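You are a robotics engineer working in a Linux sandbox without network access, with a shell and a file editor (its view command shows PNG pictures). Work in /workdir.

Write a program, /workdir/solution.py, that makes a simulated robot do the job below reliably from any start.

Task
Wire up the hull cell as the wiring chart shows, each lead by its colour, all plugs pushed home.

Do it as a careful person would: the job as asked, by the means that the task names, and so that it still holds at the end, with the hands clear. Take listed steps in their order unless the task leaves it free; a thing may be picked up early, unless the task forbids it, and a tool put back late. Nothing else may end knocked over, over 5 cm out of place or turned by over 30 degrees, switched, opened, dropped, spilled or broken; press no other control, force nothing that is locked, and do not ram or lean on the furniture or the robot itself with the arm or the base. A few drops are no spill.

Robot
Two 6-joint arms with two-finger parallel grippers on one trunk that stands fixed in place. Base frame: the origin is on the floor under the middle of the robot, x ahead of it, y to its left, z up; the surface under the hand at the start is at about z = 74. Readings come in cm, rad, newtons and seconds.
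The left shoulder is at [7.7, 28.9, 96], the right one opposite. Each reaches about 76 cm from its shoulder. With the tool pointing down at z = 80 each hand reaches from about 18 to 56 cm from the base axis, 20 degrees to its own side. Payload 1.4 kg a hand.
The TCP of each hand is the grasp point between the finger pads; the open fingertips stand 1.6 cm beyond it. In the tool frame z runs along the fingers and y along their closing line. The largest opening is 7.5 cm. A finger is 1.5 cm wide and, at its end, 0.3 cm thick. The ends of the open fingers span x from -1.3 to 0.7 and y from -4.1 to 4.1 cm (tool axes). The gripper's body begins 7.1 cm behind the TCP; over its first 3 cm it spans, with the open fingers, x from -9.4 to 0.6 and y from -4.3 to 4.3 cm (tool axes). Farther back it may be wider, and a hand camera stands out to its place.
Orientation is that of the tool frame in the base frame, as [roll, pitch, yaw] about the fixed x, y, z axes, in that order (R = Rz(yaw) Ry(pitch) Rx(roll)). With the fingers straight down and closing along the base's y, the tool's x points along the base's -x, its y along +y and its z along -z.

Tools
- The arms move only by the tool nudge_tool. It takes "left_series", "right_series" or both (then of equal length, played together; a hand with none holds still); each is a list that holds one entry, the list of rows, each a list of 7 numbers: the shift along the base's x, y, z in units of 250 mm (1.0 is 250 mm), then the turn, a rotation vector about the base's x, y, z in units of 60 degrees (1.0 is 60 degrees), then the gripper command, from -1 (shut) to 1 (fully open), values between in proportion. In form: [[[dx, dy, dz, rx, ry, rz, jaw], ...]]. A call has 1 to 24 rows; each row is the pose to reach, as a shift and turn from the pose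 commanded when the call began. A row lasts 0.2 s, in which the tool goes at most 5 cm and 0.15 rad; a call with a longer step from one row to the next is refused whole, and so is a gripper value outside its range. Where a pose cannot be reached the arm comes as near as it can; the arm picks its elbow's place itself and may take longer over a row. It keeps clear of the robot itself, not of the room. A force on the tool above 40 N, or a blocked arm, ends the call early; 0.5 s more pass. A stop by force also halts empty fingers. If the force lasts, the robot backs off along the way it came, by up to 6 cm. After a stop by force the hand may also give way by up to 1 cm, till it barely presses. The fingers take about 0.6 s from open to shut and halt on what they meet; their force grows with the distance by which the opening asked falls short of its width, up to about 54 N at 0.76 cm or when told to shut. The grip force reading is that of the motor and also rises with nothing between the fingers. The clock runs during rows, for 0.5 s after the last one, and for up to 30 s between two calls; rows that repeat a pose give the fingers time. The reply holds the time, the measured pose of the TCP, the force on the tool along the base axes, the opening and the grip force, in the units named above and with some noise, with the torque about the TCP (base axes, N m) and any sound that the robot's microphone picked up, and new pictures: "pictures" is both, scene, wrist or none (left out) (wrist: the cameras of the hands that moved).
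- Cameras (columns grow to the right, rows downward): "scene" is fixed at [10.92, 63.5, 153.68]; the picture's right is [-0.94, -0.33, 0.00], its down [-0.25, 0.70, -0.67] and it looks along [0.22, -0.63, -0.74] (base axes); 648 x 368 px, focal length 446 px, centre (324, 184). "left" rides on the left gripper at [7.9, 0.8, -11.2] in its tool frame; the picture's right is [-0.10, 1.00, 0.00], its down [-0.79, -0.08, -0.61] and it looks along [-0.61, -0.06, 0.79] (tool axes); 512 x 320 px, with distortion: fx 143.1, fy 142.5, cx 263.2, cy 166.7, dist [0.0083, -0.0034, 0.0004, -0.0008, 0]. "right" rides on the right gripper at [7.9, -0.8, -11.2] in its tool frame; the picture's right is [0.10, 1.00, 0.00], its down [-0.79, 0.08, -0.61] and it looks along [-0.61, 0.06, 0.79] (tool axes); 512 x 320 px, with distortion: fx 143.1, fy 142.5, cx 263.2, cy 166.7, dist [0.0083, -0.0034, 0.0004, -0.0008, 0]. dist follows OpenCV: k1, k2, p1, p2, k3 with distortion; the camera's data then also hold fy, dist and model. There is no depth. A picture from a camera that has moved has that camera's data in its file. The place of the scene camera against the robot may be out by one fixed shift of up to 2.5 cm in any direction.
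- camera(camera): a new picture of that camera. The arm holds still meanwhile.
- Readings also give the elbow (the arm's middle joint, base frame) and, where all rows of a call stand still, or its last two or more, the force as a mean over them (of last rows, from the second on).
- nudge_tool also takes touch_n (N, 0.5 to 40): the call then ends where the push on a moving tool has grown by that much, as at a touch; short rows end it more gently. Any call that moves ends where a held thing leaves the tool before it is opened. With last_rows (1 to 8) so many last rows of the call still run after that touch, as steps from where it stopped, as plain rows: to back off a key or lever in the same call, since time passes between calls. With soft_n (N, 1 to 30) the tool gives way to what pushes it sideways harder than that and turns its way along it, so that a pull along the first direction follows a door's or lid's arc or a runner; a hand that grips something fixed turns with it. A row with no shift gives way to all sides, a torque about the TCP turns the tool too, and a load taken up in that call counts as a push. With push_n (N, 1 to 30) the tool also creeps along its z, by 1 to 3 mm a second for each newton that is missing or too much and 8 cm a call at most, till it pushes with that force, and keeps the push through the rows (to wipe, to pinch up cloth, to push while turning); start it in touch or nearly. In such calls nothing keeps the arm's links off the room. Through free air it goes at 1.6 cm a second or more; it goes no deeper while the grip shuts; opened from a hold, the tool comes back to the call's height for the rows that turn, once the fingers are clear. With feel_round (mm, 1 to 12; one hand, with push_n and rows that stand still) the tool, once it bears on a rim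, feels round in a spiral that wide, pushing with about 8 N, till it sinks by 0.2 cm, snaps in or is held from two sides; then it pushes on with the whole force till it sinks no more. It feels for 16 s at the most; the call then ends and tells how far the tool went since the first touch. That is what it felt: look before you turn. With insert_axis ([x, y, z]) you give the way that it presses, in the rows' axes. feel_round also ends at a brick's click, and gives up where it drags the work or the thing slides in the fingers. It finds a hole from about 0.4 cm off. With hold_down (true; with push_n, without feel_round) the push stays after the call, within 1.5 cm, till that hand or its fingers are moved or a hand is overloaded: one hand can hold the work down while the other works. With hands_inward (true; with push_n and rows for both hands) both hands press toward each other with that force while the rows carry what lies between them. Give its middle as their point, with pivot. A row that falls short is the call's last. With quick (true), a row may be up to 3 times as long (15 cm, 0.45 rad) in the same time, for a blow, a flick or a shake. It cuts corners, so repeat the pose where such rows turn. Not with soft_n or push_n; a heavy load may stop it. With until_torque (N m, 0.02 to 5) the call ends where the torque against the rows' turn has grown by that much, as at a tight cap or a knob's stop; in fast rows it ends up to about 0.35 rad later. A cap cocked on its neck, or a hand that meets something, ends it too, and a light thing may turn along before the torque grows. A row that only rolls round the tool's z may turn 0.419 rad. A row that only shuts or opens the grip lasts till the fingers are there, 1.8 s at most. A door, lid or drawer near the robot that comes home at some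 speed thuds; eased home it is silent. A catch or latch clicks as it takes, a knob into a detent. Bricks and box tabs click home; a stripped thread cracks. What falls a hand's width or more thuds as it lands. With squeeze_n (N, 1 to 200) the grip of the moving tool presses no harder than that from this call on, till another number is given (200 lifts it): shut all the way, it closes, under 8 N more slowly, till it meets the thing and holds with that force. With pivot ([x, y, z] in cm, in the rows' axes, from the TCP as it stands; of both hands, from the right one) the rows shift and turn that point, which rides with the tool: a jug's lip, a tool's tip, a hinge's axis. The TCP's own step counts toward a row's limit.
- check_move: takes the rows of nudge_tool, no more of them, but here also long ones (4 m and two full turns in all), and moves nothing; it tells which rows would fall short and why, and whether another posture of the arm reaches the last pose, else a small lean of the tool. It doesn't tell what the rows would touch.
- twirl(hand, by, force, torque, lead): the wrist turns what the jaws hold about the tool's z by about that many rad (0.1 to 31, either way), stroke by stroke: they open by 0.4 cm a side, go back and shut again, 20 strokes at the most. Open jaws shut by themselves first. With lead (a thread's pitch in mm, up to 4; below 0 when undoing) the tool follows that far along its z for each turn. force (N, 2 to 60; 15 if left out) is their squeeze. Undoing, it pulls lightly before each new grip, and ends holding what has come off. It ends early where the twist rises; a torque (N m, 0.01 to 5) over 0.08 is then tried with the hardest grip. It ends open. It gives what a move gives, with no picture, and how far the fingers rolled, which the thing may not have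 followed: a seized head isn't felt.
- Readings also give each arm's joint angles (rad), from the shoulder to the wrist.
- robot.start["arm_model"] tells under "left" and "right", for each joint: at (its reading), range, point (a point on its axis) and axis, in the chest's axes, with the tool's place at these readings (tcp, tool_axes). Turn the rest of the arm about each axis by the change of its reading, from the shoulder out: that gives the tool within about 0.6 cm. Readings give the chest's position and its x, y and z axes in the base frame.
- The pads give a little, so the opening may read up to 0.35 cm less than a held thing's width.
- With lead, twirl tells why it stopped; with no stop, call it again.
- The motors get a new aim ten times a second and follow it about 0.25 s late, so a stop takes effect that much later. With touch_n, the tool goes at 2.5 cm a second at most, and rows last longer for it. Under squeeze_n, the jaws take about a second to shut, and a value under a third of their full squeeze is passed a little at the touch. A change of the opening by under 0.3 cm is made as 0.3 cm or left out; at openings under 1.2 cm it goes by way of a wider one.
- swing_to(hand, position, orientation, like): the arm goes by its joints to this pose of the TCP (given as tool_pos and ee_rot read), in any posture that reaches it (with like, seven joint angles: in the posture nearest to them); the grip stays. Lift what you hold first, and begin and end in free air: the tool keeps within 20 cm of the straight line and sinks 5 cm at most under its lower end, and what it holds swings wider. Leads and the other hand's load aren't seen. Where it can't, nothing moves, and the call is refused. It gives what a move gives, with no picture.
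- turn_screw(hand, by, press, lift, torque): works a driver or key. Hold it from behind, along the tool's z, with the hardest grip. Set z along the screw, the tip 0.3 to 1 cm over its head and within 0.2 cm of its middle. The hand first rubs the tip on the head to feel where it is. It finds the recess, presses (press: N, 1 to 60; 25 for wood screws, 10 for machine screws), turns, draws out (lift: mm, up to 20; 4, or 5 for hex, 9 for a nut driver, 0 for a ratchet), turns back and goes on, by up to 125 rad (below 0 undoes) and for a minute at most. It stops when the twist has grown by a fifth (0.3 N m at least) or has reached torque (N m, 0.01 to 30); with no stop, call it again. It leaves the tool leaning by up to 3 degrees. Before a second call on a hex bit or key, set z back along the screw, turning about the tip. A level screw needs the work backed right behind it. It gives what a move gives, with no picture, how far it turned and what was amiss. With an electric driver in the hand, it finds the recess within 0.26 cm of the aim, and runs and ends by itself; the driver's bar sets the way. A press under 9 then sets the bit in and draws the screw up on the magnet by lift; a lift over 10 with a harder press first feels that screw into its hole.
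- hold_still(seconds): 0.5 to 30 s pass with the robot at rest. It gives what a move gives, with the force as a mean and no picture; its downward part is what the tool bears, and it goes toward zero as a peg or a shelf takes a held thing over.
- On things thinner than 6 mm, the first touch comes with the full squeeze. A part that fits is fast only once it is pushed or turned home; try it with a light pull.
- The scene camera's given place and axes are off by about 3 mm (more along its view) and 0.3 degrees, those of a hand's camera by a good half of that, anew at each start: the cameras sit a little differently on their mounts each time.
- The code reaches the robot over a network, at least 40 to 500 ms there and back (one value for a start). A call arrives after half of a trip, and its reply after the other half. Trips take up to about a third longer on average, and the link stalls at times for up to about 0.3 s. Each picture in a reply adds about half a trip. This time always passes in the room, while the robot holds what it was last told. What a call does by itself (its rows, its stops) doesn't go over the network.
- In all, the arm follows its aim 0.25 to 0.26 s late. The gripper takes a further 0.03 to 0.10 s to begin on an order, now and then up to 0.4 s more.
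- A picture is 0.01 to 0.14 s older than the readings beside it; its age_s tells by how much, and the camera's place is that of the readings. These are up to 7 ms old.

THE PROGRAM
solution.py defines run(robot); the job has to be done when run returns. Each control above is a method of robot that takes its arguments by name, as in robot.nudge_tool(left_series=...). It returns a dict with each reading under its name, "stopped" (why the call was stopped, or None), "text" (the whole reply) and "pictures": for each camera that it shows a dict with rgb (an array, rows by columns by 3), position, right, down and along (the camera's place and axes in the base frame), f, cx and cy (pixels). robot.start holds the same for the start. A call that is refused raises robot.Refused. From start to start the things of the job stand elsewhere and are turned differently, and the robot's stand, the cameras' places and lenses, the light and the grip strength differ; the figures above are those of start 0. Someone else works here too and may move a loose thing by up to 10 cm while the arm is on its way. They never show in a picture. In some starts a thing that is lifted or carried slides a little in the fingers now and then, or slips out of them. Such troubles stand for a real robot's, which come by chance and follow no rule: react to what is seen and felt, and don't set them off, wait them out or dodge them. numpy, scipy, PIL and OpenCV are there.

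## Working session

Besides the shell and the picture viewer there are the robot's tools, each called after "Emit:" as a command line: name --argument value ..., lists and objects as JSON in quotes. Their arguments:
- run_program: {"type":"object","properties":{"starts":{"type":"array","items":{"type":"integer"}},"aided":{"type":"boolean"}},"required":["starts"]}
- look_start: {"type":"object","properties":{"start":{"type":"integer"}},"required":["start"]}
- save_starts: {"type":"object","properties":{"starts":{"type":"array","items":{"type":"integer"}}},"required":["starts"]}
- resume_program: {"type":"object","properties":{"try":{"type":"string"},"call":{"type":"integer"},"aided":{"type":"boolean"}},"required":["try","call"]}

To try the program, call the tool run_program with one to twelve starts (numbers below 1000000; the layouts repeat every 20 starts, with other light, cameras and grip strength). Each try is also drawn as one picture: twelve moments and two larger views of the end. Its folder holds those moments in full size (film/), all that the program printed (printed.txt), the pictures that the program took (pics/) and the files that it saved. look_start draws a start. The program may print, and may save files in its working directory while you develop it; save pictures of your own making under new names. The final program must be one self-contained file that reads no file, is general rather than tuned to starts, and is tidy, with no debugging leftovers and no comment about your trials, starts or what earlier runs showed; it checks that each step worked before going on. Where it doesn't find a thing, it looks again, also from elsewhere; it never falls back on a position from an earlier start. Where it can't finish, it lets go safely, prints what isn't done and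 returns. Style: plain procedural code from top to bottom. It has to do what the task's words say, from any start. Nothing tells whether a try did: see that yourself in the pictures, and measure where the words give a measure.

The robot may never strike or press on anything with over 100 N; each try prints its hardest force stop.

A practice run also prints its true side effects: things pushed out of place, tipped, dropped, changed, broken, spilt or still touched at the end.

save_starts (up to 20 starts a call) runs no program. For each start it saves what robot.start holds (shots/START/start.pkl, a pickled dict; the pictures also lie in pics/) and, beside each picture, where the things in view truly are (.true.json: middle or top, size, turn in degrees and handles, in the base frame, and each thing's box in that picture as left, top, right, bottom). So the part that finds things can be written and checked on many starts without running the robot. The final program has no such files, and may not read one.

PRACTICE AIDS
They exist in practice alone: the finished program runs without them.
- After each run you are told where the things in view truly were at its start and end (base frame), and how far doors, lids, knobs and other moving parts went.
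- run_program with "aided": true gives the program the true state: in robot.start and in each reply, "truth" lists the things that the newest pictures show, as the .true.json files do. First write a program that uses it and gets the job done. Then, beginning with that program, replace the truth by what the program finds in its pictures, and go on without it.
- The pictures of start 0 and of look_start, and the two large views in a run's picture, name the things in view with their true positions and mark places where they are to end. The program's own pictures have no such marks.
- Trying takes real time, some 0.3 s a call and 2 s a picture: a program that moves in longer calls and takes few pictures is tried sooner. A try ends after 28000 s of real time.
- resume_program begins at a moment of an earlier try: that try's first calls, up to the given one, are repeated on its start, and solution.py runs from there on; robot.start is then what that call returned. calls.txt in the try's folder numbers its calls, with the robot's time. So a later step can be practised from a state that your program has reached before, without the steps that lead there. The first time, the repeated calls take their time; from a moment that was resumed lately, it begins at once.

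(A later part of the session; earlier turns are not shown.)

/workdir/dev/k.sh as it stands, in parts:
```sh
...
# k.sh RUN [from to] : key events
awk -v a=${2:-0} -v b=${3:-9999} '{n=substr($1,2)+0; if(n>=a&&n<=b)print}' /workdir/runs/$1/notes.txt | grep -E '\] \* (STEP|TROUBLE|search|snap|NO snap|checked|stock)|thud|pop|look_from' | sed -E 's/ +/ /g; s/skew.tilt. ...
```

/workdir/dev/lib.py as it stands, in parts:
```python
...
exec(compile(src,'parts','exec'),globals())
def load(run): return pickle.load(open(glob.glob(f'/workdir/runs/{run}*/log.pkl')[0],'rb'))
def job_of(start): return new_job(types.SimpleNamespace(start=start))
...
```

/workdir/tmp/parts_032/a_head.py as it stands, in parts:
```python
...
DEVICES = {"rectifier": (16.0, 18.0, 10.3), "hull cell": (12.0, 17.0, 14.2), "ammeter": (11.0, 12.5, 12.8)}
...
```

View /workdir/tmp/a.png

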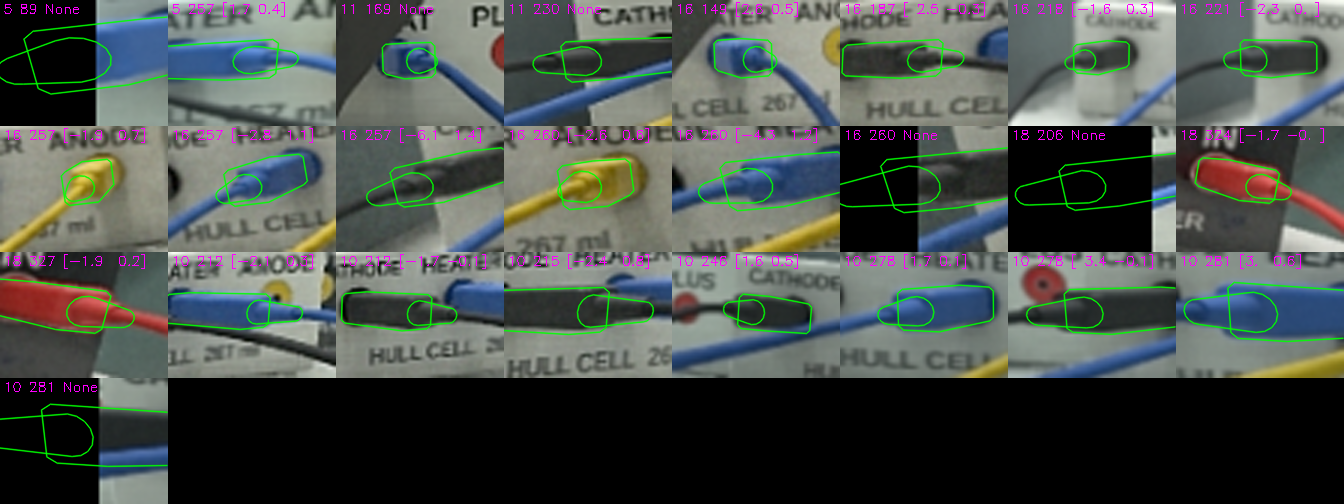

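```bash
cd /workdir/dev && cat > m4.py <<'E'
from lib import *
import os
for d in sorted(glob.glob('/workdir/runs/0[23]*')):
    if not os.path.exists(d+'/log.pkl'):continue
    L=pickle.load(open(d+'/log.pkl','rb'));last={};out=[];heldc=None
    grips=[int(l[1:l.index(']')]) for l in open(d+'/notes.txt') if 'gripped' in l];first=grips[0] if grips else 999
    if not L[0][2].get('truth') or L[0][2].get('time',0)>1:continue
    for n,(a,b,r) in enumerate(L):
        for t in r.get('truth') or []:
            k=t['name']
            if 'plug' in k:continue
            c=np.array(t['centre'][:2])
            if k in last and np.linalg.norm(c-last[k][1])>1.5 and (last[k][0]<first and n<=first or k in DEVICES):out.append((k,last[k][0],n,(c-last[k][1]).round(1).tolist()))
            last[k]=(n,c)
    print(d[14:],first,out)
E
python m4.py
```

```text
024_start14 53 [('green specimen', 1, 1, [7.0, 0.0]), ('green specimen', 1, 16, [-7.0, 0.0]), ('green specimen', 16, 16, [7.0, 0.0]), ('green specimen', 16, 17, [-7.0, 0.0]), ('green specimen', 17, 17, [7.0, 0.0]), ('green specimen', 17, 18, [-7.0, 0.0]), ('green specimen', 18, 18, [7.0, 0.0]), ('black specimen', 18, 19, [14.0, -6.0]), ('green specimen', 18, 21, [-7.0, 0.0]), ('black specimen', 20, 21, [-14.0, 6.0]), ('green specimen', 24, 24, [7.0, 0.0]), ('red specimen', 17, 25, [7.0, 0.0]), ('green specimen', 24, 27, [-7.0, 0.0]), ('green specimen', 28, 29, [7.0, 0.0]), ('green specimen', 30, 31, [-7.0, 0.0]), ('green specimen', 32, 32, [7.0, 0.0]), ('red specimen', 26, 33, [-7.0, 0.0]), ('black specimen', 27, 35, [14.0, -6.0]), ('red specimen', 34, 35, [7.0, 0.0]), ('green specimen', 34, 41, [-7.0, 0.0]), ('green specimen', 41, 41, [7.0, 0.0]), ('green specimen', 41, 42, [-7.0, 0.0]), ('green specimen', 42, 42, [7.0, 0.0]),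 ('green specimen', 42, 43, [-7.0, 0.0]), ('green specimen', 43, 43, [7.0, 0.0]), ('black specimen', 36, 43, [-14.0, 6.0]), ('green specimen', 43, 44, [-7.0, 0.0]), ('green specimen', 44, 44, [7.0, 0.0]), ('green specimen', 44, 45, [-7.0, 0.0]), ('green specimen', 45, 45, [7.0, 0.0]), ('green specimen', 45, 46, [-7.0, 0.0]), ('green specimen', 46, 46, [7.0, 0.0]), ('green specimen', 46, 47, [-7.0, 0.0]), ('green specimen', 47, 47, [7.0, 0.0]), ('green specimen', 47, 48, [-7.0, 0.0]), ('green specimen', 48, 48, [7.0, 0.0]), ('green specimen', 48, 49, [-7.0, 0.0]), ('green specimen', 49, 49, [7.0, 0.0]), ('green specimen', 49, 50, [-7.0, 0.0]), ('green specimen', 50, 50, [7.0, 0.0]), ('green specimen', 50, 51, [-7.0, 0.0]), ('green specimen', 51, 51, [7.0, 0.0]), ('black specimen', 50, 51, [14.0, -6.0]), ('green specimen', 51, 52, [-7.0, 0.0]), ('green specimen', 52, 52, [7.0, 0.0]), ('green specimen', 52, 53, [-7.0, 0.0])]
024_start6 72 [('green specimen', 1, 1, [7.0, 0.0]), ('green specimen', 1, 2, [-7.0, 0.0]), ('green specimen', 2, 2, [7.0, 0.0]), ('green specimen', 2, 3, [-7.0, 0.0]), ('green specimen', 3, 3, [7.0, 0.0]), ('green specimen', 3, 6, [-7.0, 0.0]), ('green specimen', 8, 8, [7.0, 0.0]), ('green specimen', 8, 9, [-7.0, 0.0]), ('green specimen', 9, 9, [7.0, 0.0]), ('green specimen', 9, 10, [-7.0, 0.0]), ('green specimen', 10, 10, [7.0, 0.0]), ('black specimen', 9, 10, [14.0, -6.0]), ('green specimen', 10, 11, [-7.0, 0.0]), ('green specimen', 11, 11, [7.0, 0.0]), ('green specimen', 11, 12, [-7.0, 0.0]), ('black specimen', 11, 16, [-14.0, 6.0]), ('green specimen', 16, 16, [7.0, 0.0]), ('green specimen', 16, 17, [-7.0, 0.0]), ('green specimen', 17, 17, [7.0, 0.0]), ('green specimen', 17, 18, [-7.0, 0.0]), ('green specimen', 25, 25, [7.0, 0.0]), ('red specimen',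 23, 25, [7.0, 0.0]), ('black specimen', 24, 25, [14.0, -6.0]), ('green specimen', 25, 26, [-7.0, 0.0]), ('green specimen', 26, 26, [7.0, 0.0]), ('black specimen', 25, 27, [-14.0, 6.0]), ('green specimen', 26, 28, [-7.0, 0.0]), ('green specimen', 30, 30, [7.0, 0.0]), ('green specimen', 30, 31, [-7.0, 0.0]), ('red specimen', 26, 35, [-7.0, 0.0]), ('green specimen', 36, 36, [7.0, 0.0]), ('green specimen', 36, 37, [-7.0, 0.0]), ('green specimen', 37, 37, [7.0, 0.0]), ('red specimen', 36, 37, [7.0, 0.0]), ('black specimen', 34, 37, [14.0, -6.0]), ('green specimen', 37, 38, [-7.0, 0.0]), ('green specimen', 38, 38, [7.0, 0.0]), ('green specimen', 38, 39, [-7.0, 0.0]), ('green specimen', 39, 39, [7.0, 0.0]), ('green specimen', 39, 40, [-7.0, 0.0]), ('green specimen', 40, 40, [7.0, 0.0]), ('green specimen', 40, 41, [-7.0, 0.0]), ('green specimen', 41, 41, [7.0, 0.0]), ('black specimen', 39, 41, [-14.0, 6.0]), ('red specimen', 38, 41, [-7.0, 0.0]), ('green specimen', 41, 42, [-7.0, 0.0]), ('green specimen', 42, 42, [7.0, 0.0]), ('green specimen', 42, 43, [-7.0, 0.0]), ('green specimen', 45, 47, [7.0, 0.0]), ('green specimen', 48, 52, [-7.0, 0.0]), ('green specimen', 64, 64, [7.0, 0.0]), ('green specimen', 64, 65, [-7.0, 0.0]), ('green specimen', 67, 67, [7.0, 0.0]), ('red specimen', 65, 67, [7.0, 0.0]), ('black specimen', 66, 67, [14.0, -6.0]), ('green specimen', 67, 68, [-7.0, 0.0]), ('green specimen', 68, 68, [7.0, 0.0]), ('green specimen', 68, 69, [-7.0, 0.0]), ('green specimen', 69, 69, [7.0, 0.0]), ('green specimen', 69, 70, [-7.0, 0.0]), ('green specimen', 70, 70, [7.0, 0.0]), ('green specimen', 70, 71, [-7.0, 0.0]), ('green specimen', 71, 71, [7.0, 0.0]), ('green specimen', 71, 72, [-7.0, 0.0])]
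025_start0 999 [('green specimen', 2, 2, [7.0, 0.0]), ('green specimen', 2, 3, [-7.0, 0.0]), ('green specimen', 3, 3, [7.0, 0.0]), ('black specimen', 3, 3, [14.0, -6.0])]
025_start14 999 [('green specimen', 1, 1, [7.0, 0.0]), ('green specimen', 1, 2, [-7.0, 0.0]), ('green specimen', 2, 2, [7.0, 0.0]), ('green specimen', 2, 3, [-7.0, 0.0]), ('green specimen', 3, 3, [7.0, 0.0])]
025_start6 999 [('green specimen', 1, 1, [7.0, 0.0]), ('green specimen', 1, 2, [-7.0, 0.0]), ('green specimen', 2, 2, [7.0, 0.0]), ('green specimen', 2, 3, [-7.0, 0.0]), ('green specimen', 3, 3, [7.0, 0.0])]
026_start14 999 [('green specimen', 1, 1, [7.0, 0.0]), ('green specimen', 1, 2, [-7.0, 0.0]), ('green specimen', 2, 2, [7.0, 0.0]), ('green specimen', 2, 3, [-7.0, 0.0]), ('green specimen', 3, 3, [7.0, 0.0]), ('green specimen', 3, 4, [-7.0, 0.0]), ('green specimen', 4, 4, [7.0, 0.0]), ('green specimen', 4, 5, [-7.0, 0.0]), ('green specimen', 5, 5, [7.0, 0.0]), ('green specimen', 5, 6, [-7.0, 0.0]), ('green specimen', 6, 6, [7.0, 0.0]), ('green specimen', 6, 7, [-7.0, 0.0]), ('green specimen', 7, 7, [7.0, 0.0]), ('green specimen', 7, 8, [-7.0, 0.0]), ('green specimen', 8, 8, [7.0, 0.0]), ('green specimen', 8, 9, [-7.0, 0.0]), ('green specimen', 9, 9, [7.0, 0.0]), ('green specimen', 9, 10, [-7.0, 0.0]), ('green specimen', 10, 10, [7.0, 0.0]), ('green specimen', 10, 11, [-7.0, 0.0]), ('green specimen', 11, 11, [7.0, 0.0]), ('green specimen', 11, 12, [-7.0, 0.0]), ('green specimen', 12, 12, [7.0, 0.0]), ('green specimen', 12, 13, [-7.0, 0.0]), ('green specimen', 13, 13, [7.0, 0.0]), ('green specimen', 13, 14, [-7.0, 0.0]), ('green specimen', 14, 14, [7.0, 0.0]), ('green specimen', 14, 15, [-7.0, 0.0]), ('green specimen', 15, 15, [7.0, 0.0]), ('green specimen', 15, 16, [-7.0, 0.0]), ('green specimen',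 16, 16, [7.0, 0.0]), ('green specimen', 16, 63, [-7.0, 0.0]), ('green specimen', 63, 63, [7.0, 0.0]), ('green specimen', 63, 64, [-7.0, 0.0]), ('green specimen', 64, 64, [7.0, 0.0]), ('green specimen', 64, 65, [-7.0, 0.0]), ('green specimen', 65, 65, [7.0, 0.0]), ('green specimen', 65, 66, [-7.0, 0.0]), ('green specimen', 66, 66, [7.0, 0.0]), ('green specimen', 66, 67, [-7.0, 0.0]), ('green specimen', 67, 67, [7.0, 0.0]), ('green specimen', 67, 68, [-7.0, 0.0]), ('green specimen', 68, 68, [7.0, 0.0]), ('green specimen', 68, 69, [-7.0, 0.0]), ('green specimen', 69, 69, [7.0, 0.0]), ('green specimen', 69, 70, [-7.0, 0.0]), ('green specimen', 70, 70, [7.0, 0.0]), ('green specimen', 70, 71, [-7.0, 0.0]), ('green specimen', 71, 71, [7.0, 0.0]), ('green specimen', 71, 72, [-7.0, 0.0]), ('green specimen', 72, 72, [7.0, 0.0]), ('green specimen', 72, 73, [-7.0, 0.0]), ('green specimen', 73, 73, [7.0, 0.0]), ('green specimen', 73, 74, [-7.0, 0.0]), ('green specimen', 74, 74, [7.0, 0.0]), ('green specimen', 74, 75, [-7.0, 0.0]), ('green specimen', 75, 75, [7.0, 0.0]), ('green specimen', 75, 76, [-7.0, 0.0]), ('green specimen', 76, 76, [7.0, 0.0]), ('green specimen', 76, 77, [-7.0, 0.0]), ('green specimen', 77, 77, [7.0, 0.0]), ('green specimen', 77, 78, [-7.0, 0.0]), ('green specimen', 78, 78, [7.0, 0.0]), ('green specimen', 78, 79, [-7.0, 0.0]), ('green specimen', 79, 79, [7.0, 0.0]), ('green specimen', 79, 80, [-7.0, 0.0]), ('green specimen', 85, 85, [7.0, 0.0]), ('green specimen', 85, 86, [-7.0, 0.0]), ('green specimen', 90, 90, [7.0, 0.0]), ('green specimen', 90, 91, [-7.0, 0.0])]
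026_start6 999 [('green specimen', 1, 1, [7.0, 0.0]), ('green specimen', 1, 2, [-7.0, 0.0]), ('green specimen', 3, 3, [7.0, 0.0]), ('green specimen', 3, 4, [-7.0, 0.0]), ('green specimen', 4, 4, [7.0, 0.0]), ('green specimen', 4, 5, [-7.0, 0.0]), ('green specimen', 5, 5, [7.0, 0.0]), ('green specimen', 5, 6, [-7.0, 0.0]), ('green specimen', 6, 6, [7.0, 0.0]), ('green specimen', 6, 7, [-7.0, 0.0]), ('green specimen', 8, 8, [7.0, 0.0]), ('green specimen', 8, 9, [-7.0, 0.0]), ('green specimen', 9, 9, [7.0, 0.0]), ('green specimen', 9, 10, [-7.0, 0.0]), ('green specimen', 10, 10, [7.0, 0.0]), ('green specimen', 10, 11, [-7.0, 0.0]), ('green specimen', 11, 11, [7.0, 0.0]), ('green specimen', 11, 12, [-7.0, 0.0]), ('green specimen', 13, 13, [7.0, 0.0]), ('green specimen', 13, 14, [-7.0, 0.0]), ('green specimen', 14, 14, [7.0, 0.0]), ('green specimen', 14, 15, [-7.0, 0.0]), ('green specimen', 15, 15, [7.0, 0.0]), ('green specimen', 15, 16, [-7.0, 0.0]), ('green specimen', 16, 16, [7.0, 0.0]), ('green specimen', 16, 17, [-7.0, 0.0]), ('green specimen', 17, 17, [7.0, 0.0]), ('green specimen', 17, 18, [-7.0, 0.0]), ('green specimen', 18, 18, [7.0, 0.0]), ('green specimen', 18, 19, [-7.0, 0.0]), ('green specimen', 19, 19, [7.0, 0.0]), ('green specimen', 19, 20, [-7.0, 0.0]), ('green specimen', 20, 20, [7.0, 0.0]), ('black specimen', 17, 20, [14.0, -6.0]), ('green specimen', 20, 21, [-7.0, 0.0]), ('green specimen', 21, 21, [7.0, 0.0]), ('green specimen', 21, 22, [-7.0, 0.0]), ('green specimen', 22, 22, [7.0, 0.0]), ('black specimen', 21, 22, [-14.0, 6.0]), ('green specimen', 22, 23, [-7.0, 0.0]), ('green specimen', 23, 23, [7.0, 0.0]), ('black specimen', 22, 23, [14.0, -6.0]), ('green specimen', 23, 24, [-7.0, 0.0]), ('green specimen', 24, 24, [7.0, 0.0]), ('green specimen', 24, 25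, [-7.0, 0.0]), ('green specimen', 25, 25, [7.0, 0.0]), ('green specimen', 25, 26, [-7.0, 0.0]), ('green specimen', 26, 26, [7.0, 0.0]), ('green specimen', 26, 27, [-7.0, 0.0]), ('green specimen', 27, 27, [7.0, 0.0]), ('black specimen', 26, 27, [-14.0, 6.0]), ('green specimen', 27, 28, [-7.0, 0.0]), ('green specimen', 28, 28, [7.0, 0.0]), ('black specimen', 27, 28, [14.0, -6.0]), ('green specimen', 28, 29, [-7.0, 0.0]), ('green specimen', 29, 29, [7.0, 0.0]), ('green specimen', 29, 30, [-7.0, 0.0]), ('green specimen', 30, 30, [7.0, 0.0]), ('green specimen', 30, 31, [-7.0, 0.0]), ('green specimen', 31, 31, [7.0, 0.0]), ('green specimen', 31, 32, [-7.0, 0.0]), ('black specimen', 31, 63, [-14.0, 6.0]), ('green specimen', 63, 63, [7.0, 0.0]), ('green specimen', 63, 64, [-7.0, 0.0])]
027_start10 56 [('green specimen', 1, 1, [7.0, 0.0]), ('green specimen', 1, 2, [-7.0, 0.0]), ('green specimen', 2, 2, [7.0, 0.0]), ('green specimen', 2, 3, [-7.0, 0.0]), ('green specimen', 3, 3, [7.0, 0.0]), ('green specimen', 3, 8, [-7.0, 0.0]), ('green specimen', 8, 8, [7.0, 0.0]), ('green specimen', 8, 9, [-7.0, 0.0]), ('green specimen', 9, 9, [7.0, 0.0]), ('green specimen', 9, 10, [-7.0, 0.0]), ('green specimen', 10, 10, [7.0, 0.0]), ('green specimen', 10, 11, [-7.0, 0.0]), ('green specimen', 11, 11, [7.0, 0.0]), ('green specimen', 11, 16, [-7.0, 0.0]), ('green specimen', 16, 16, [7.0, 0.0]), ('green specimen', 16, 17, [-7.0, 0.0]), ('green specimen', 17, 17, [7.0, 0.0]), ('green specimen', 17, 18, [-7.0, 0.0]), ('green specimen', 18, 18, [7.0, 0.0]), ('green specimen', 18, 19, [-7.0, 0.0]), ('green specimen', 19, 19, [7.0, 0.0]), ('green specimen', 19, 20, [-7.0, 0.0]), ('green specimen', 20, 20, [7.0, 0.0]), ('green specimen', 20, 21, [-7.0, 0.0]), ('black specimen', 24, 25, [14.0, -6.0]),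 ('red specimen', 20, 25, [7.0, 0.0]), ('black specimen', 26, 27, [-14.0, 6.0]), ('green specimen', 36, 36, [7.0, 0.0]), ('green specimen', 36, 37, [-7.0, 0.0]), ('green specimen', 37, 37, [7.0, 0.0]), ('red specimen', 26, 37, [-7.0, 0.0]), ('green specimen', 37, 38, [-7.0, 0.0]), ('green specimen', 38, 38, [7.0, 0.0]), ('black specimen', 36, 38, [14.0, -6.0]), ('red specimen', 38, 38, [7.0, 0.0]), ('green specimen', 38, 42, [-7.0, 0.0]), ('green specimen', 42, 42, [7.0, 0.0]), ('black specimen', 41, 42, [-14.0, 6.0]), ('green specimen', 42, 43, [-7.0, 0.0]), ('green specimen', 43, 43, [7.0, 0.0]), ('red specimen', 41, 43, [-7.0, 0.0]), ('green specimen', 43, 44, [-7.0, 0.0]), ('green specimen', 44, 44, [7.0, 0.0]), ('black specimen', 44, 48, [14.0, -6.0]), ('red specimen', 43, 49, [7.0, 0.0]), ('green specimen', 52, 53, [-7.0, 0.0]), ('green specimen', 53, 53, [7.0, 0.0]), ('green specimen', 53, 54, [-7.0, 0.0]), ('green specimen', 54, 54, [7.0, 0.0]), ('green specimen', 54, 55, [-7.0, 0.0]), ('green specimen', 55, 55, [7.0, 0.0]), ('green specimen', 55, 56, [-7.0, 0.0]), ('rectifier', 301, 302, [-2.5, -0.6]), ('rectifier', 302, 303, [-2.6, -0.4]), ('rectifier', 311, 312, [-2.3, -0.3]), ('rectifier', 313, 314, [-3.5, 2.9]), ('rectifier', 499, 500, [-0.3, 5.0]), ('ammeter', 499, 504, [-1.0, 1.2])]
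027_start2 53 [('green specimen', 2, 2, [7.0, 0.0]), ('green specimen', 2, 3, [-7.0, 0.0]), ('green specimen', 3, 3, [7.0, 0.0]), ('green specimen', 3, 8, [-7.0, 0.0]), ('green specimen', 8, 8, [7.0, 0.0]), ('green specimen', 8, 9, [-7.0, 0.0]), ('green specimen', 9, 9, [7.0, 0.0]), ('green specimen', 9, 10, [-7.0, 0.0]), ('green specimen', 10, 10, [7.0, 0.0]), ('green specimen', 10, 11, [-7.0, 0.0]), ('green specimen', 11, 11, [7.0, 0.0]), ('green specimen', 11, 16, [-7.0, 0.0]), ('green specimen', 16, 16, [7.0, 0.0]), ('green specimen', 16, 17, [-7.0, 0.0]), ('green specimen', 17, 17, [7.0, 0.0]), ('green specimen', 17, 18, [-7.0, 0.0]), ('green specimen', 20, 20, [7.0, 0.0]), ('green specimen', 20, 21, [-7.0, 0.0]), ('green specimen', 38, 38, [7.0, 0.0]), ('green specimen', 38, 39, [-7.0, 0.0]), ('green specimen', 39, 39, [7.0, 0.0]), ('green specimen', 39, 40, [-7.0, 0.0]), ('green specimen', 40, 40, [7.0, 0.0]), ('red specimen', 40, 40, [7.0, 0.0]), ('green specimen', 40, 41, [-7.0, 0.0]), ('green specimen', 41, 41, [7.0, 0.0]), ('black specimen', 34, 41, [14.0, -6.0]), ('green specimen', 41, 42, [-7.0, 0.0]), ('green specimen', 42, 42, [7.0, 0.0]), ('green specimen', 42, 43, [-7.0, 0.0]), ('black specimen', 42, 43, [-14.0, 6.0]), ('green specimen', 43, 43, [7.0, 0.0]), ('red specimen', 40, 43, [-7.0, 0.0]), ('green specimen', 43, 44, [-7.0, 0.0]), ('green specimen', 44, 44, [7.0, 0.0]), ('green specimen', 44, 45, [-7.0, 0.0]), ('green specimen', 45, 45, [7.0, 0.0]), ('green specimen', 45, 46, [-7.0, 0.0])]
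027_start3 55 [('green specimen', 16, 16, [7.0, 0.0]), ('green specimen', 16, 17, [-7.0, 0.0]), ('green specimen', 17, 17, [7.0, 0.0]), ('green specimen', 17, 18, [-7.0, 0.0]), ('green specimen', 18, 18, [7.0, 0.0]), ('green specimen', 18, 19, [-7.0, 0.0]), ('green specimen', 19, 19, [7.0, 0.0]), ('green specimen', 19, 20, [-7.0, 0.0]), ('green specimen', 24, 24, [7.0, 0.0]), ('green specimen', 24, 25, [-7.0, 0.0]), ('green specimen', 25, 25, [7.0, 0.0]), ('green specimen', 25, 26, [-7.0, 0.0]), ('green specimen', 26, 26, [7.0, 0.0]), ('green specimen', 26, 27, [-7.0, 0.0]), ('green specimen', 35, 35, [7.0, 0.0]), ('green specimen', 35, 36, [-7.0, 0.0]), ('green specimen', 36, 36, [7.0, 0.0]), ('green specimen', 36, 37, [-7.0, 0.0]), ('green specimen', 37, 37, [7.0, 0.0]), ('green specimen', 37, 38, [-7.0, 0.0]), ('green specimen', 38, 38, [7.0, 0.0]), ('black specimen', 34, 38, [14.0, -6.0]), ('green specimen', 38, 39, [-7.0, 0.0]), ('green specimen', 39, 39, [7.0, 0.0]), ('green specimen', 39, 40, [-7.0, 0.0]), ('green specimen', 40, 40, [7.0, 0.0]), ('green specimen', 40, 41, [-7.0, 0.0]), ('green specimen', 41, 41, [7.0, 0.0]), ('green specimen', 41, 42, [-7.0, 0.0]), ('green specimen', 42, 42, [7.0, 0.0]), ('green specimen', 42, 43, [-7.0, 0.0]), ('green specimen', 43, 43, [7.0, 0.0]), ('black specimen', 40, 43, [-14.0, 6.0]), ('green specimen', 43, 44, [-7.0, 0.0]), ('green specimen', 44, 44, [7.0, 0.0]), ('green specimen', 44, 45, [-7.0, 0.0]), ('green specimen', 45, 45, [7.0, 0.0]), ('green specimen', 45, 46, [-7.0, 0.0]), ('rectifier', 287, 288, [-1.8, -1.2])]
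< truncated lines 11-21 >
...reen specimen', 64, 64, [7.0, 0.0]), ('green specimen', 64, 65, [-7.0, 0.0]), ('green specimen', 65, 65, [7.0, 0.0]), ('green specimen', 65, 66, [-7.0, 0.0])]
032_start17 53 [('green specimen', 8, 8, [7.0, 0.0]), ('green specimen', 8, 9, [-7.0, 0.0]), ('green specimen', 9, 9, [7.0, 0.0]), ('green specimen', 9, 10, [-7.0, 0.0]), ('green specimen', 10, 10, [7.0, 0.0]), ('green specimen', 10, 11, [-7.0, 0.0]), ('green specimen', 11, 11, [7.0, 0.0]), ('green specimen', 11, 16, [-7.0, 0.0]), ('green specimen', 16, 16, [7.0, 0.0]), ('green specimen', 16, 17, [-7.0, 0.0]), ('green specimen', 17, 17, [7.0, 0.0]), ('green specimen', 17, 18, [-7.0, 0.0]), ('green specimen', 18, 18, [7.0, 0.0]), ('green specimen', 18, 19, [-7.0, 0.0]), ('green specimen', 19, 19, [7.0, 0.0]), ('green specimen', 19, 20, [-7.0, 0.0]), ('green specimen', 20, 20, [7.0, 0.0]), ('green specimen', 20, 21, [-7.0, 0.0]), ('green specimen', 22, 22, [7.0, 0.0]), ('green specimen', 22, 23, [-7.0, 0.0]), ('green specimen', 23, 23, [7.0, 0.0]), ('green specimen', 23, 24, [-7.0, 0.0]), ('green specimen', 25, 25, [7.0, 0.0]), ('green specimen', 25, 26, [-7.0, 0.0]), ('green specimen', 26, 26, [7.0, 0.0]), ('green specimen', 26, 27, [-7.0, 0.0]), ('green specimen', 29, 29, [7.0, 0.0]), ('green specimen', 29, 30, [-7.0, 0.0]), ('green specimen', 30, 30, [7.0, 0.0]), ('green specimen', 30, 31, [-7.0, 0.0]), ('green specimen', 36, 36, [7.0, 0.0]), ('green specimen', 36, 37, [-7.0, 0.0]), ('green specimen', 37, 37, [7.0, 0.0]), ('black specimen', 35, 37, [14.0, -6.0]), ('green specimen', 37, 38, [-7.0, 0.0]), ('green specimen', 38, 38, [7.0, 0.0]), ('green specimen', 38, 39, [-7.0, 0.0]), ('green specimen', 39, 39, [7.0, 0.0]), ('black specimen', 38, 39, [-14.0, 6.0]), ('green specimen', 39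, 40, [-7.0, 0.0]), ('green specimen', 40, 40, [7.0, 0.0]), ('green specimen', 40, 41, [-7.0, 0.0]), ('green specimen', 41, 41, [7.0, 0.0]), ('green specimen', 41, 42, [-7.0, 0.0]), ('green specimen', 42, 42, [7.0, 0.0]), ('green specimen', 42, 43, [-7.0, 0.0]), ('green specimen', 43, 43, [7.0, 0.0]), ('green specimen', 43, 44, [-7.0, 0.0]), ('green specimen', 44, 44, [7.0, 0.0]), ('green specimen', 44, 45, [-7.0, 0.0]), ('green specimen', 45, 45, [7.0, 0.0]), ('green specimen', 45, 46, [-7.0, 0.0]), ('green specimen', 46, 46, [7.0, 0.0]), ('green specimen', 46, 47, [-7.0, 0.0]), ('green specimen', 47, 47, [7.0, 0.0]), ('green specimen', 47, 48, [-7.0, 0.0]), ('green specimen', 48, 48, [7.0, 0.0]), ('green specimen', 48, 49, [-7.0, 0.0]), ('green specimen', 49, 49, [7.0, 0.0]), ('green specimen', 49, 50, [-7.0, 0.0]), ('green specimen', 50, 50, [7.0, 0.0]), ('green specimen', 50, 51, [-7.0, 0.0]), ('green specimen', 51, 51, [7.0, 0.0]), ('green specimen', 51, 52, [-7.0, 0.0]), ('green specimen', 52, 52, [7.0, 0.0]), ('green specimen', 52, 53, [-7.0, 0.0])]
032_start18 64 [('green specimen', 8, 8, [7.0, 0.0]), ('green specimen', 8, 9, [-7.0, 0.0]), ('green specimen', 9, 9, [7.0, 0.0]), ('green specimen', 9, 10, [-7.0, 0.0]), ('green specimen', 10, 10, [7.0, 0.0]), ('green specimen', 10, 11, [-7.0, 0.0]), ('green specimen', 11, 11, [7.0, 0.0]), ('green specimen', 11, 16, [-7.0, 0.0]), ('green specimen', 16, 16, [7.0, 0.0]), ('green specimen', 16, 17, [-7.0, 0.0]), ('green specimen', 17, 17, [7.0, 0.0]), ('green specimen', 17, 18, [-7.0, 0.0]), ('green specimen', 25, 25, [7.0, 0.0]), ('green specimen', 25, 26, [-7.0, 0.0]), ('green specimen', 26, 26, [7.0, 0.0]), ('green specimen', 26, 29, [-7.0, 0.0]), ('green specimen', 30, 30, [7.0, 0.0]), ('green specimen', 30, 31, [-7.0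, 0.0]), ('green specimen', 36, 36, [7.0, 0.0]), ('green specimen', 36, 37, [-7.0, 0.0]), ('green specimen', 37, 37, [7.0, 0.0]), ('red specimen', 17, 37, [7.0, 0.0]), ('green specimen', 37, 38, [-7.0, 0.0]), ('green specimen', 38, 38, [7.0, 0.0]), ('black specimen', 35, 38, [14.0, -6.0]), ('green specimen', 38, 39, [-7.0, 0.0]), ('green specimen', 39, 39, [7.0, 0.0]), ('red specimen', 38, 39, [-7.0, 0.0]), ('green specimen', 39, 40, [-7.0, 0.0]), ('green specimen', 40, 40, [7.0, 0.0]), ('green specimen', 40, 41, [-7.0, 0.0]), ('green specimen', 41, 41, [7.0, 0.0]), ('black specimen', 40, 41, [-14.0, 6.0]), ('green specimen', 41, 42, [-7.0, 0.0]), ('green specimen', 42, 42, [7.0, 0.0]), ('green specimen', 42, 43, [-7.0, 0.0]), ('green specimen', 54, 54, [7.0, 0.0]), ('green specimen', 54, 55, [-7.0, 0.0]), ('green specimen', 55, 55, [7.0, 0.0]), ('green specimen', 55, 56, [-7.0, 0.0]), ('green specimen', 56, 56, [7.0, 0.0]), ('green specimen', 56, 57, [-7.0, 0.0]), ('green specimen', 57, 57, [7.0, 0.0]), ('green specimen', 57, 58, [-7.0, 0.0]), ('green specimen', 58, 58, [7.0, 0.0]), ('green specimen', 58, 59, [-7.0, 0.0]), ('green specimen', 59, 59, [7.0, 0.0]), ('green specimen', 59, 60, [-7.0, 0.0]), ('green specimen', 60, 60, [7.0, 0.0]), ('green specimen', 60, 61, [-7.0, 0.0]), ('green specimen', 61, 61, [7.0, 0.0]), ('green specimen', 61, 62, [-7.0, 0.0]), ('green specimen', 62, 62, [7.0, 0.0]), ('green specimen', 62, 63, [-7.0, 0.0]), ('green specimen', 63, 63, [7.0, 0.0]), ('green specimen', 63, 64, [-7.0, 0.0])]
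032_start19 47 [('green specimen', 1, 1, [7.0, 0.0]), ('green specimen', 1, 2, [-7.0, 0.0]), ('green specimen', 16, 16, [7.0, 0.0]), ('green specimen', 16, 17, [-7.0, 0.0]), ('green specimen', 17, 17, [7.0, 0.0]), ('green specimen', 17, 18, [-7.0, 0.0]), ('green specimen', 18, 18, [7.0, 0.0]), ('green specimen', 20, 21, [-7.0, 0.0]), ('green specimen', 24, 24, [7.0, 0.0]), ('green specimen', 24, 27, [-7.0, 0.0]), ('green specimen', 28, 29, [7.0, 0.0]), ('green specimen', 33, 34, [-7.0, 0.0]), ('green specimen', 39, 39, [7.0, 0.0]), ('black specimen', 35, 39, [14.0, -6.0]), ('green specimen', 39, 40, [-7.0, 0.0]), ('green specimen', 40, 40, [7.0, 0.0]), ('green specimen', 40, 41, [-7.0, 0.0]), ('green specimen', 41, 41, [7.0, 0.0]), ('green specimen', 41, 42, [-7.0, 0.0]), ('green specimen', 42, 42, [7.0, 0.0]), ('green specimen', 42, 43, [-7.0, 0.0]), ('green specimen', 43, 43, [7.0, 0.0]), ('ammeter', 380, 381, [1.5, 0.5])]
032_start3 56 [('green specimen', 16, 16, [7.0, 0.0]), ('green specimen', 16, 17, [-7.0, 0.0]), ('green specimen', 17, 17, [7.0, 0.0]), ('green specimen', 17, 18, [-7.0, 0.0]), ('green specimen', 18, 18, [7.0, 0.0]), ('green specimen', 18, 19, [-7.0, 0.0]), ('green specimen', 19, 19, [7.0, 0.0]), ('green specimen', 19, 20, [-7.0, 0.0]), ('green specimen', 24, 24, [7.0, 0.0]), ('green specimen', 24, 25, [-7.0, 0.0]), ('green specimen', 25, 25, [7.0, 0.0]), ('green specimen', 25, 26, [-7.0, 0.0]), ('green specimen', 26, 26, [7.0, 0.0]), ('green specimen', 26, 27, [-7.0, 0.0]), ('green specimen', 36, 36, [7.0, 0.0]), ('green specimen', 36, 37, [-7.0, 0.0]), ('green specimen', 37, 37, [7.0, 0.0]), ('black specimen', 35, 37, [14.0, -6.0]), ('green specimen', 37, 38, [-7.0, 0.0]), ('green specimen', 38, 38, [7.0, 0.0]), ('green specimen', 38, 39, [-7.0, 0.0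]), ('green specimen', 39, 39, [7.0, 0.0]), ('green specimen', 39, 40, [-7.0, 0.0]), ('green specimen', 40, 40, [7.0, 0.0]), ('green specimen', 40, 41, [-7.0, 0.0]), ('green specimen', 41, 41, [7.0, 0.0]), ('green specimen', 41, 42, [-7.0, 0.0]), ('green specimen', 42, 42, [7.0, 0.0]), ('green specimen', 42, 43, [-7.0, 0.0]), ('green specimen', 43, 43, [7.0, 0.0]), ('green specimen', 43, 44, [-7.0, 0.0]), ('green specimen', 44, 44, [7.0, 0.0]), ('green specimen', 44, 45, [-7.0, 0.0]), ('green specimen', 45, 45, [7.0, 0.0]), ('rectifier', 87, 88, [-3.2, -3.1]), ('hull cell', 72, 88, [0.9, -2.3])]
032_start5 49 [('green specimen', 8, 8, [7.0, 0.0]), ('green specimen', 8, 9, [-7.0, 0.0]), ('green specimen', 9, 9, [7.0, 0.0]), ('green specimen', 9, 10, [-7.0, 0.0]), ('green specimen', 10, 10, [7.0, 0.0]), ('green specimen', 10, 11, [-7.0, 0.0]), ('green specimen', 11, 11, [7.0, 0.0]), ('green specimen', 11, 16, [-7.0, 0.0]), ('green specimen', 16, 16, [7.0, 0.0]), ('green specimen', 16, 17, [-7.0, 0.0]), ('green specimen', 17, 17, [7.0, 0.0]), ('green specimen', 17, 18, [-7.0, 0.0]), ('green specimen', 19, 19, [7.0, 0.0]), ('green specimen', 19, 20, [-7.0, 0.0]), ('green specimen', 20, 20, [7.0, 0.0]), ('green specimen', 20, 21, [-7.0, 0.0]), ('green specimen', 24, 25, [7.0, 0.0]), ('red specimen', 25, 25, [7.0, 0.0]), ('red specimen', 25, 26, [-7.0, 0.0]), ('red specimen', 26, 26, [7.0, 0.0]), ('green specimen', 26, 27, [-7.0, 0.0]), ('green specimen', 30, 30, [7.0, 0.0]), ('green specimen', 30, 31, [-7.0, 0.0]), ('green specimen', 37, 37, [7.0, 0.0]), ('green specimen', 37, 38, [-7.0, 0.0]), ('green specimen', 38, 38, [7.0, 0.0]), ('red specimen', 26, 38, [-7.0, 0.0]), ('green specimen', 38, 39, [-7.0, 0.0]), ('green specimen', 39, 39, [7.0, 0.0]), ('green specimen', 39, 40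, [-7.0, 0.0]), ('green specimen', 40, 40, [7.0, 0.0]), ('green specimen', 40, 41, [-7.0, 0.0]), ('green specimen', 41, 41, [7.0, 0.0]), ('green specimen', 42, 42, [-7.0, 0.0]), ('green specimen', 42, 43, [7.0, 0.0]), ('green specimen', 43, 43, [-7.0, 0.0]), ('green specimen', 43, 44, [7.0, 0.0]), ('green specimen', 44, 44, [-7.0, 0.0]), ('green specimen', 44, 45, [7.0, 0.0]), ('green specimen', 45, 45, [-7.0, 0.0]), ('green specimen', 45, 46, [7.0, 0.0]), ('green specimen', 46, 46, [-7.0, 0.0]), ('green specimen', 46, 47, [7.0, 0.0]), ('green specimen', 47, 47, [-7.0, 0.0]), ('green specimen', 47, 48, [7.0, 0.0]), ('green specimen', 48, 48, [-7.0, 0.0]), ('green specimen', 48, 49, [7.0, 0.0])]
032_start8 82 [('green specimen', 16, 16, [7.0, 0.0]), ('green specimen', 16, 17, [-7.0, 0.0]), ('green specimen', 17, 17, [7.0, 0.0]), ('green specimen', 17, 18, [-7.0, 0.0]), ('green specimen', 18, 18, [7.0, 0.0]), ('green specimen', 18, 19, [-7.0, 0.0]), ('green specimen', 19, 19, [7.0, 0.0]), ('green specimen', 19, 20, [-7.0, 0.0]), ('green specimen', 20, 20, [7.0, 0.0]), ('green specimen', 20, 21, [-7.0, 0.0]), ('green specimen', 21, 21, [7.0, 0.0]), ('green specimen', 21, 22, [-7.0, 0.0]), ('green specimen', 22, 22, [7.0, 0.0]), ('green specimen', 22, 23, [-7.0, 0.0]), ('green specimen', 23, 23, [7.0, 0.0]), ('green specimen', 23, 24, [-7.0, 0.0]), ('green specimen', 24, 24, [7.0, 0.0]), ('green specimen', 24, 25, [-7.0, 0.0]), ('green specimen', 25, 25, [7.0, 0.0]), ('green specimen', 25, 26, [-7.0, 0.0]), ('green specimen', 26, 26, [7.0, 0.0]), ('green specimen', 26, 27, [-7.0, 0.0]), ('green specimen', 27, 27, [7.0, 0.0]), ('green specimen', 27, 28, [-7.0, 0.0]), ('green specimen', 35, 35, [7.0, 0.0]), ('green specimen', 35, 36, [-7.0, 0.0]), ('green specimen', 36, 36, [7.0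, 0.0]), ('green specimen', 36, 37, [-7.0, 0.0]), ('green specimen', 37, 37, [7.0, 0.0]), ('green specimen', 37, 38, [-7.0, 0.0]), ('green specimen', 38, 38, [7.0, 0.0]), ('green specimen', 38, 39, [-7.0, 0.0]), ('green specimen', 39, 39, [7.0, 0.0]), ('black specimen', 38, 39, [14.0, -6.0]), ('green specimen', 39, 40, [-7.0, 0.0]), ('green specimen', 40, 40, [7.0, 0.0]), ('black specimen', 40, 40, [-14.0, 6.0]), ('green specimen', 40, 41, [-7.0, 0.0]), ('green specimen', 41, 41, [7.0, 0.0]), ('black specimen', 40, 41, [14.0, -6.0]), ('black specimen', 41, 41, [-14.0, 6.0]), ('green specimen', 41, 42, [-7.0, 0.0]), ('green specimen', 42, 42, [7.0, 0.0]), ('green specimen', 42, 43, [-7.0, 0.0]), ('green specimen', 43, 43, [7.0, 0.0]), ('green specimen', 43, 44, [-7.0, 0.0]), ('green specimen', 46, 46, [7.0, 0.0]), ('green specimen', 46, 47, [-7.0, 0.0]), ('green specimen', 47, 47, [7.0, 0.0]), ('green specimen', 47, 48, [-7.0, 0.0]), ('green specimen', 48, 48, [7.0, 0.0]), ('green specimen', 48, 49, [-7.0, 0.0]), ('green specimen', 53, 53, [7.0, 0.0]), ('green specimen', 53, 54, [-7.0, 0.0]), ('green specimen', 54, 54, [7.0, 0.0]), ('green specimen', 54, 55, [-7.0, 0.0]), ('green specimen', 55, 55, [7.0, 0.0]), ('black specimen', 54, 55, [14.0, -6.0]), ('green specimen', 55, 56, [-7.0, 0.0]), ('green specimen', 56, 56, [7.0, 0.0]), ('black specimen', 56, 56, [-14.0, 6.0]), ('green specimen', 56, 57, [-7.0, 0.0]), ('green specimen', 57, 57, [7.0, 0.0]), ('black specimen', 56, 57, [14.0, -6.0]), ('green specimen', 57, 58, [-7.0, 0.0]), ('green specimen', 58, 58, [7.0, 0.0]), ('green specimen', 58, 59, [-7.0, 0.0]), ('green specimen', 59, 59, [7.0, 0.0]), ('green specimen', 59, 60, [-7.0, 0.0]), ('black specimen', 57, 60, [-14.0, 6.0]), ('green specimen', 60, 60, [7.0, 0.0]),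 ('green specimen', 60, 61, [-7.0, 0.0]), ('green specimen', 61, 61, [7.0, 0.0]), ('green specimen', 61, 62, [-7.0, 0.0]), ('green specimen', 63, 63, [7.0, 0.0]), ('green specimen', 63, 64, [-7.0, 0.0]), ('green specimen', 64, 64, [7.0, 0.0]), ('green specimen', 64, 65, [-7.0, 0.0]), ('green specimen', 65, 65, [7.0, 0.0]), ('green specimen', 65, 66, [-7.0, 0.0]), ('green specimen', 66, 66, [7.0, 0.0]), ('green specimen', 66, 67, [-7.0, 0.0]), ('green specimen', 67, 67, [7.0, 0.0]), ('black specimen', 67, 67, [14.0, -6.0]), ('green specimen', 67, 68, [-7.0, 0.0]), ('green specimen', 68, 68, [7.0, 0.0]), ('black specimen', 67, 68, [-14.0, 6.0]), ('black specimen', 68, 68, [14.0, -6.0]), ('green specimen', 68, 69, [-7.0, 0.0]), ('black specimen', 68, 69, [-14.0, 6.0]), ('green specimen', 69, 69, [7.0, 0.0]), ('green specimen', 69, 70, [-7.0, 0.0]), ('green specimen', 70, 70, [7.0, 0.0]), ('green specimen', 70, 71, [-7.0, 0.0]), ('green specimen', 71, 71, [7.0, 0.0]), ('green specimen', 71, 72, [-7.0, 0.0]), ('green specimen', 73, 73, [7.0, 0.0]), ('green specimen', 73, 74, [-7.0, 0.0]), ('green specimen', 74, 74, [7.0, 0.0]), ('green specimen', 74, 75, [-7.0, 0.0]), ('green specimen', 75, 75, [7.0, 0.0]), ('green specimen', 75, 76, [-7.0, 0.0]), ('green specimen', 76, 76, [7.0, 0.0]), ('green specimen', 76, 77, [-7.0, 0.0]), ('green specimen', 77, 77, [7.0, 0.0]), ('green specimen', 77, 78, [-7.0, 0.0]), ('green specimen', 78, 78, [7.0, 0.0]), ('green specimen', 78, 79, [-7.0, 0.0]), ('green specimen', 79, 79, [7.0, 0.0]), ('green specimen', 79, 80, [-7.0, 0.0]), ('green specimen', 80, 80, [7.0, 0.0]), ('green specimen', 80, 81, [-7.0, 0.0]), ('green specimen', 81, 81, [7.0, 0.0]), ('green specimen', 81, 82, [-7.0, 0.0])]
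```

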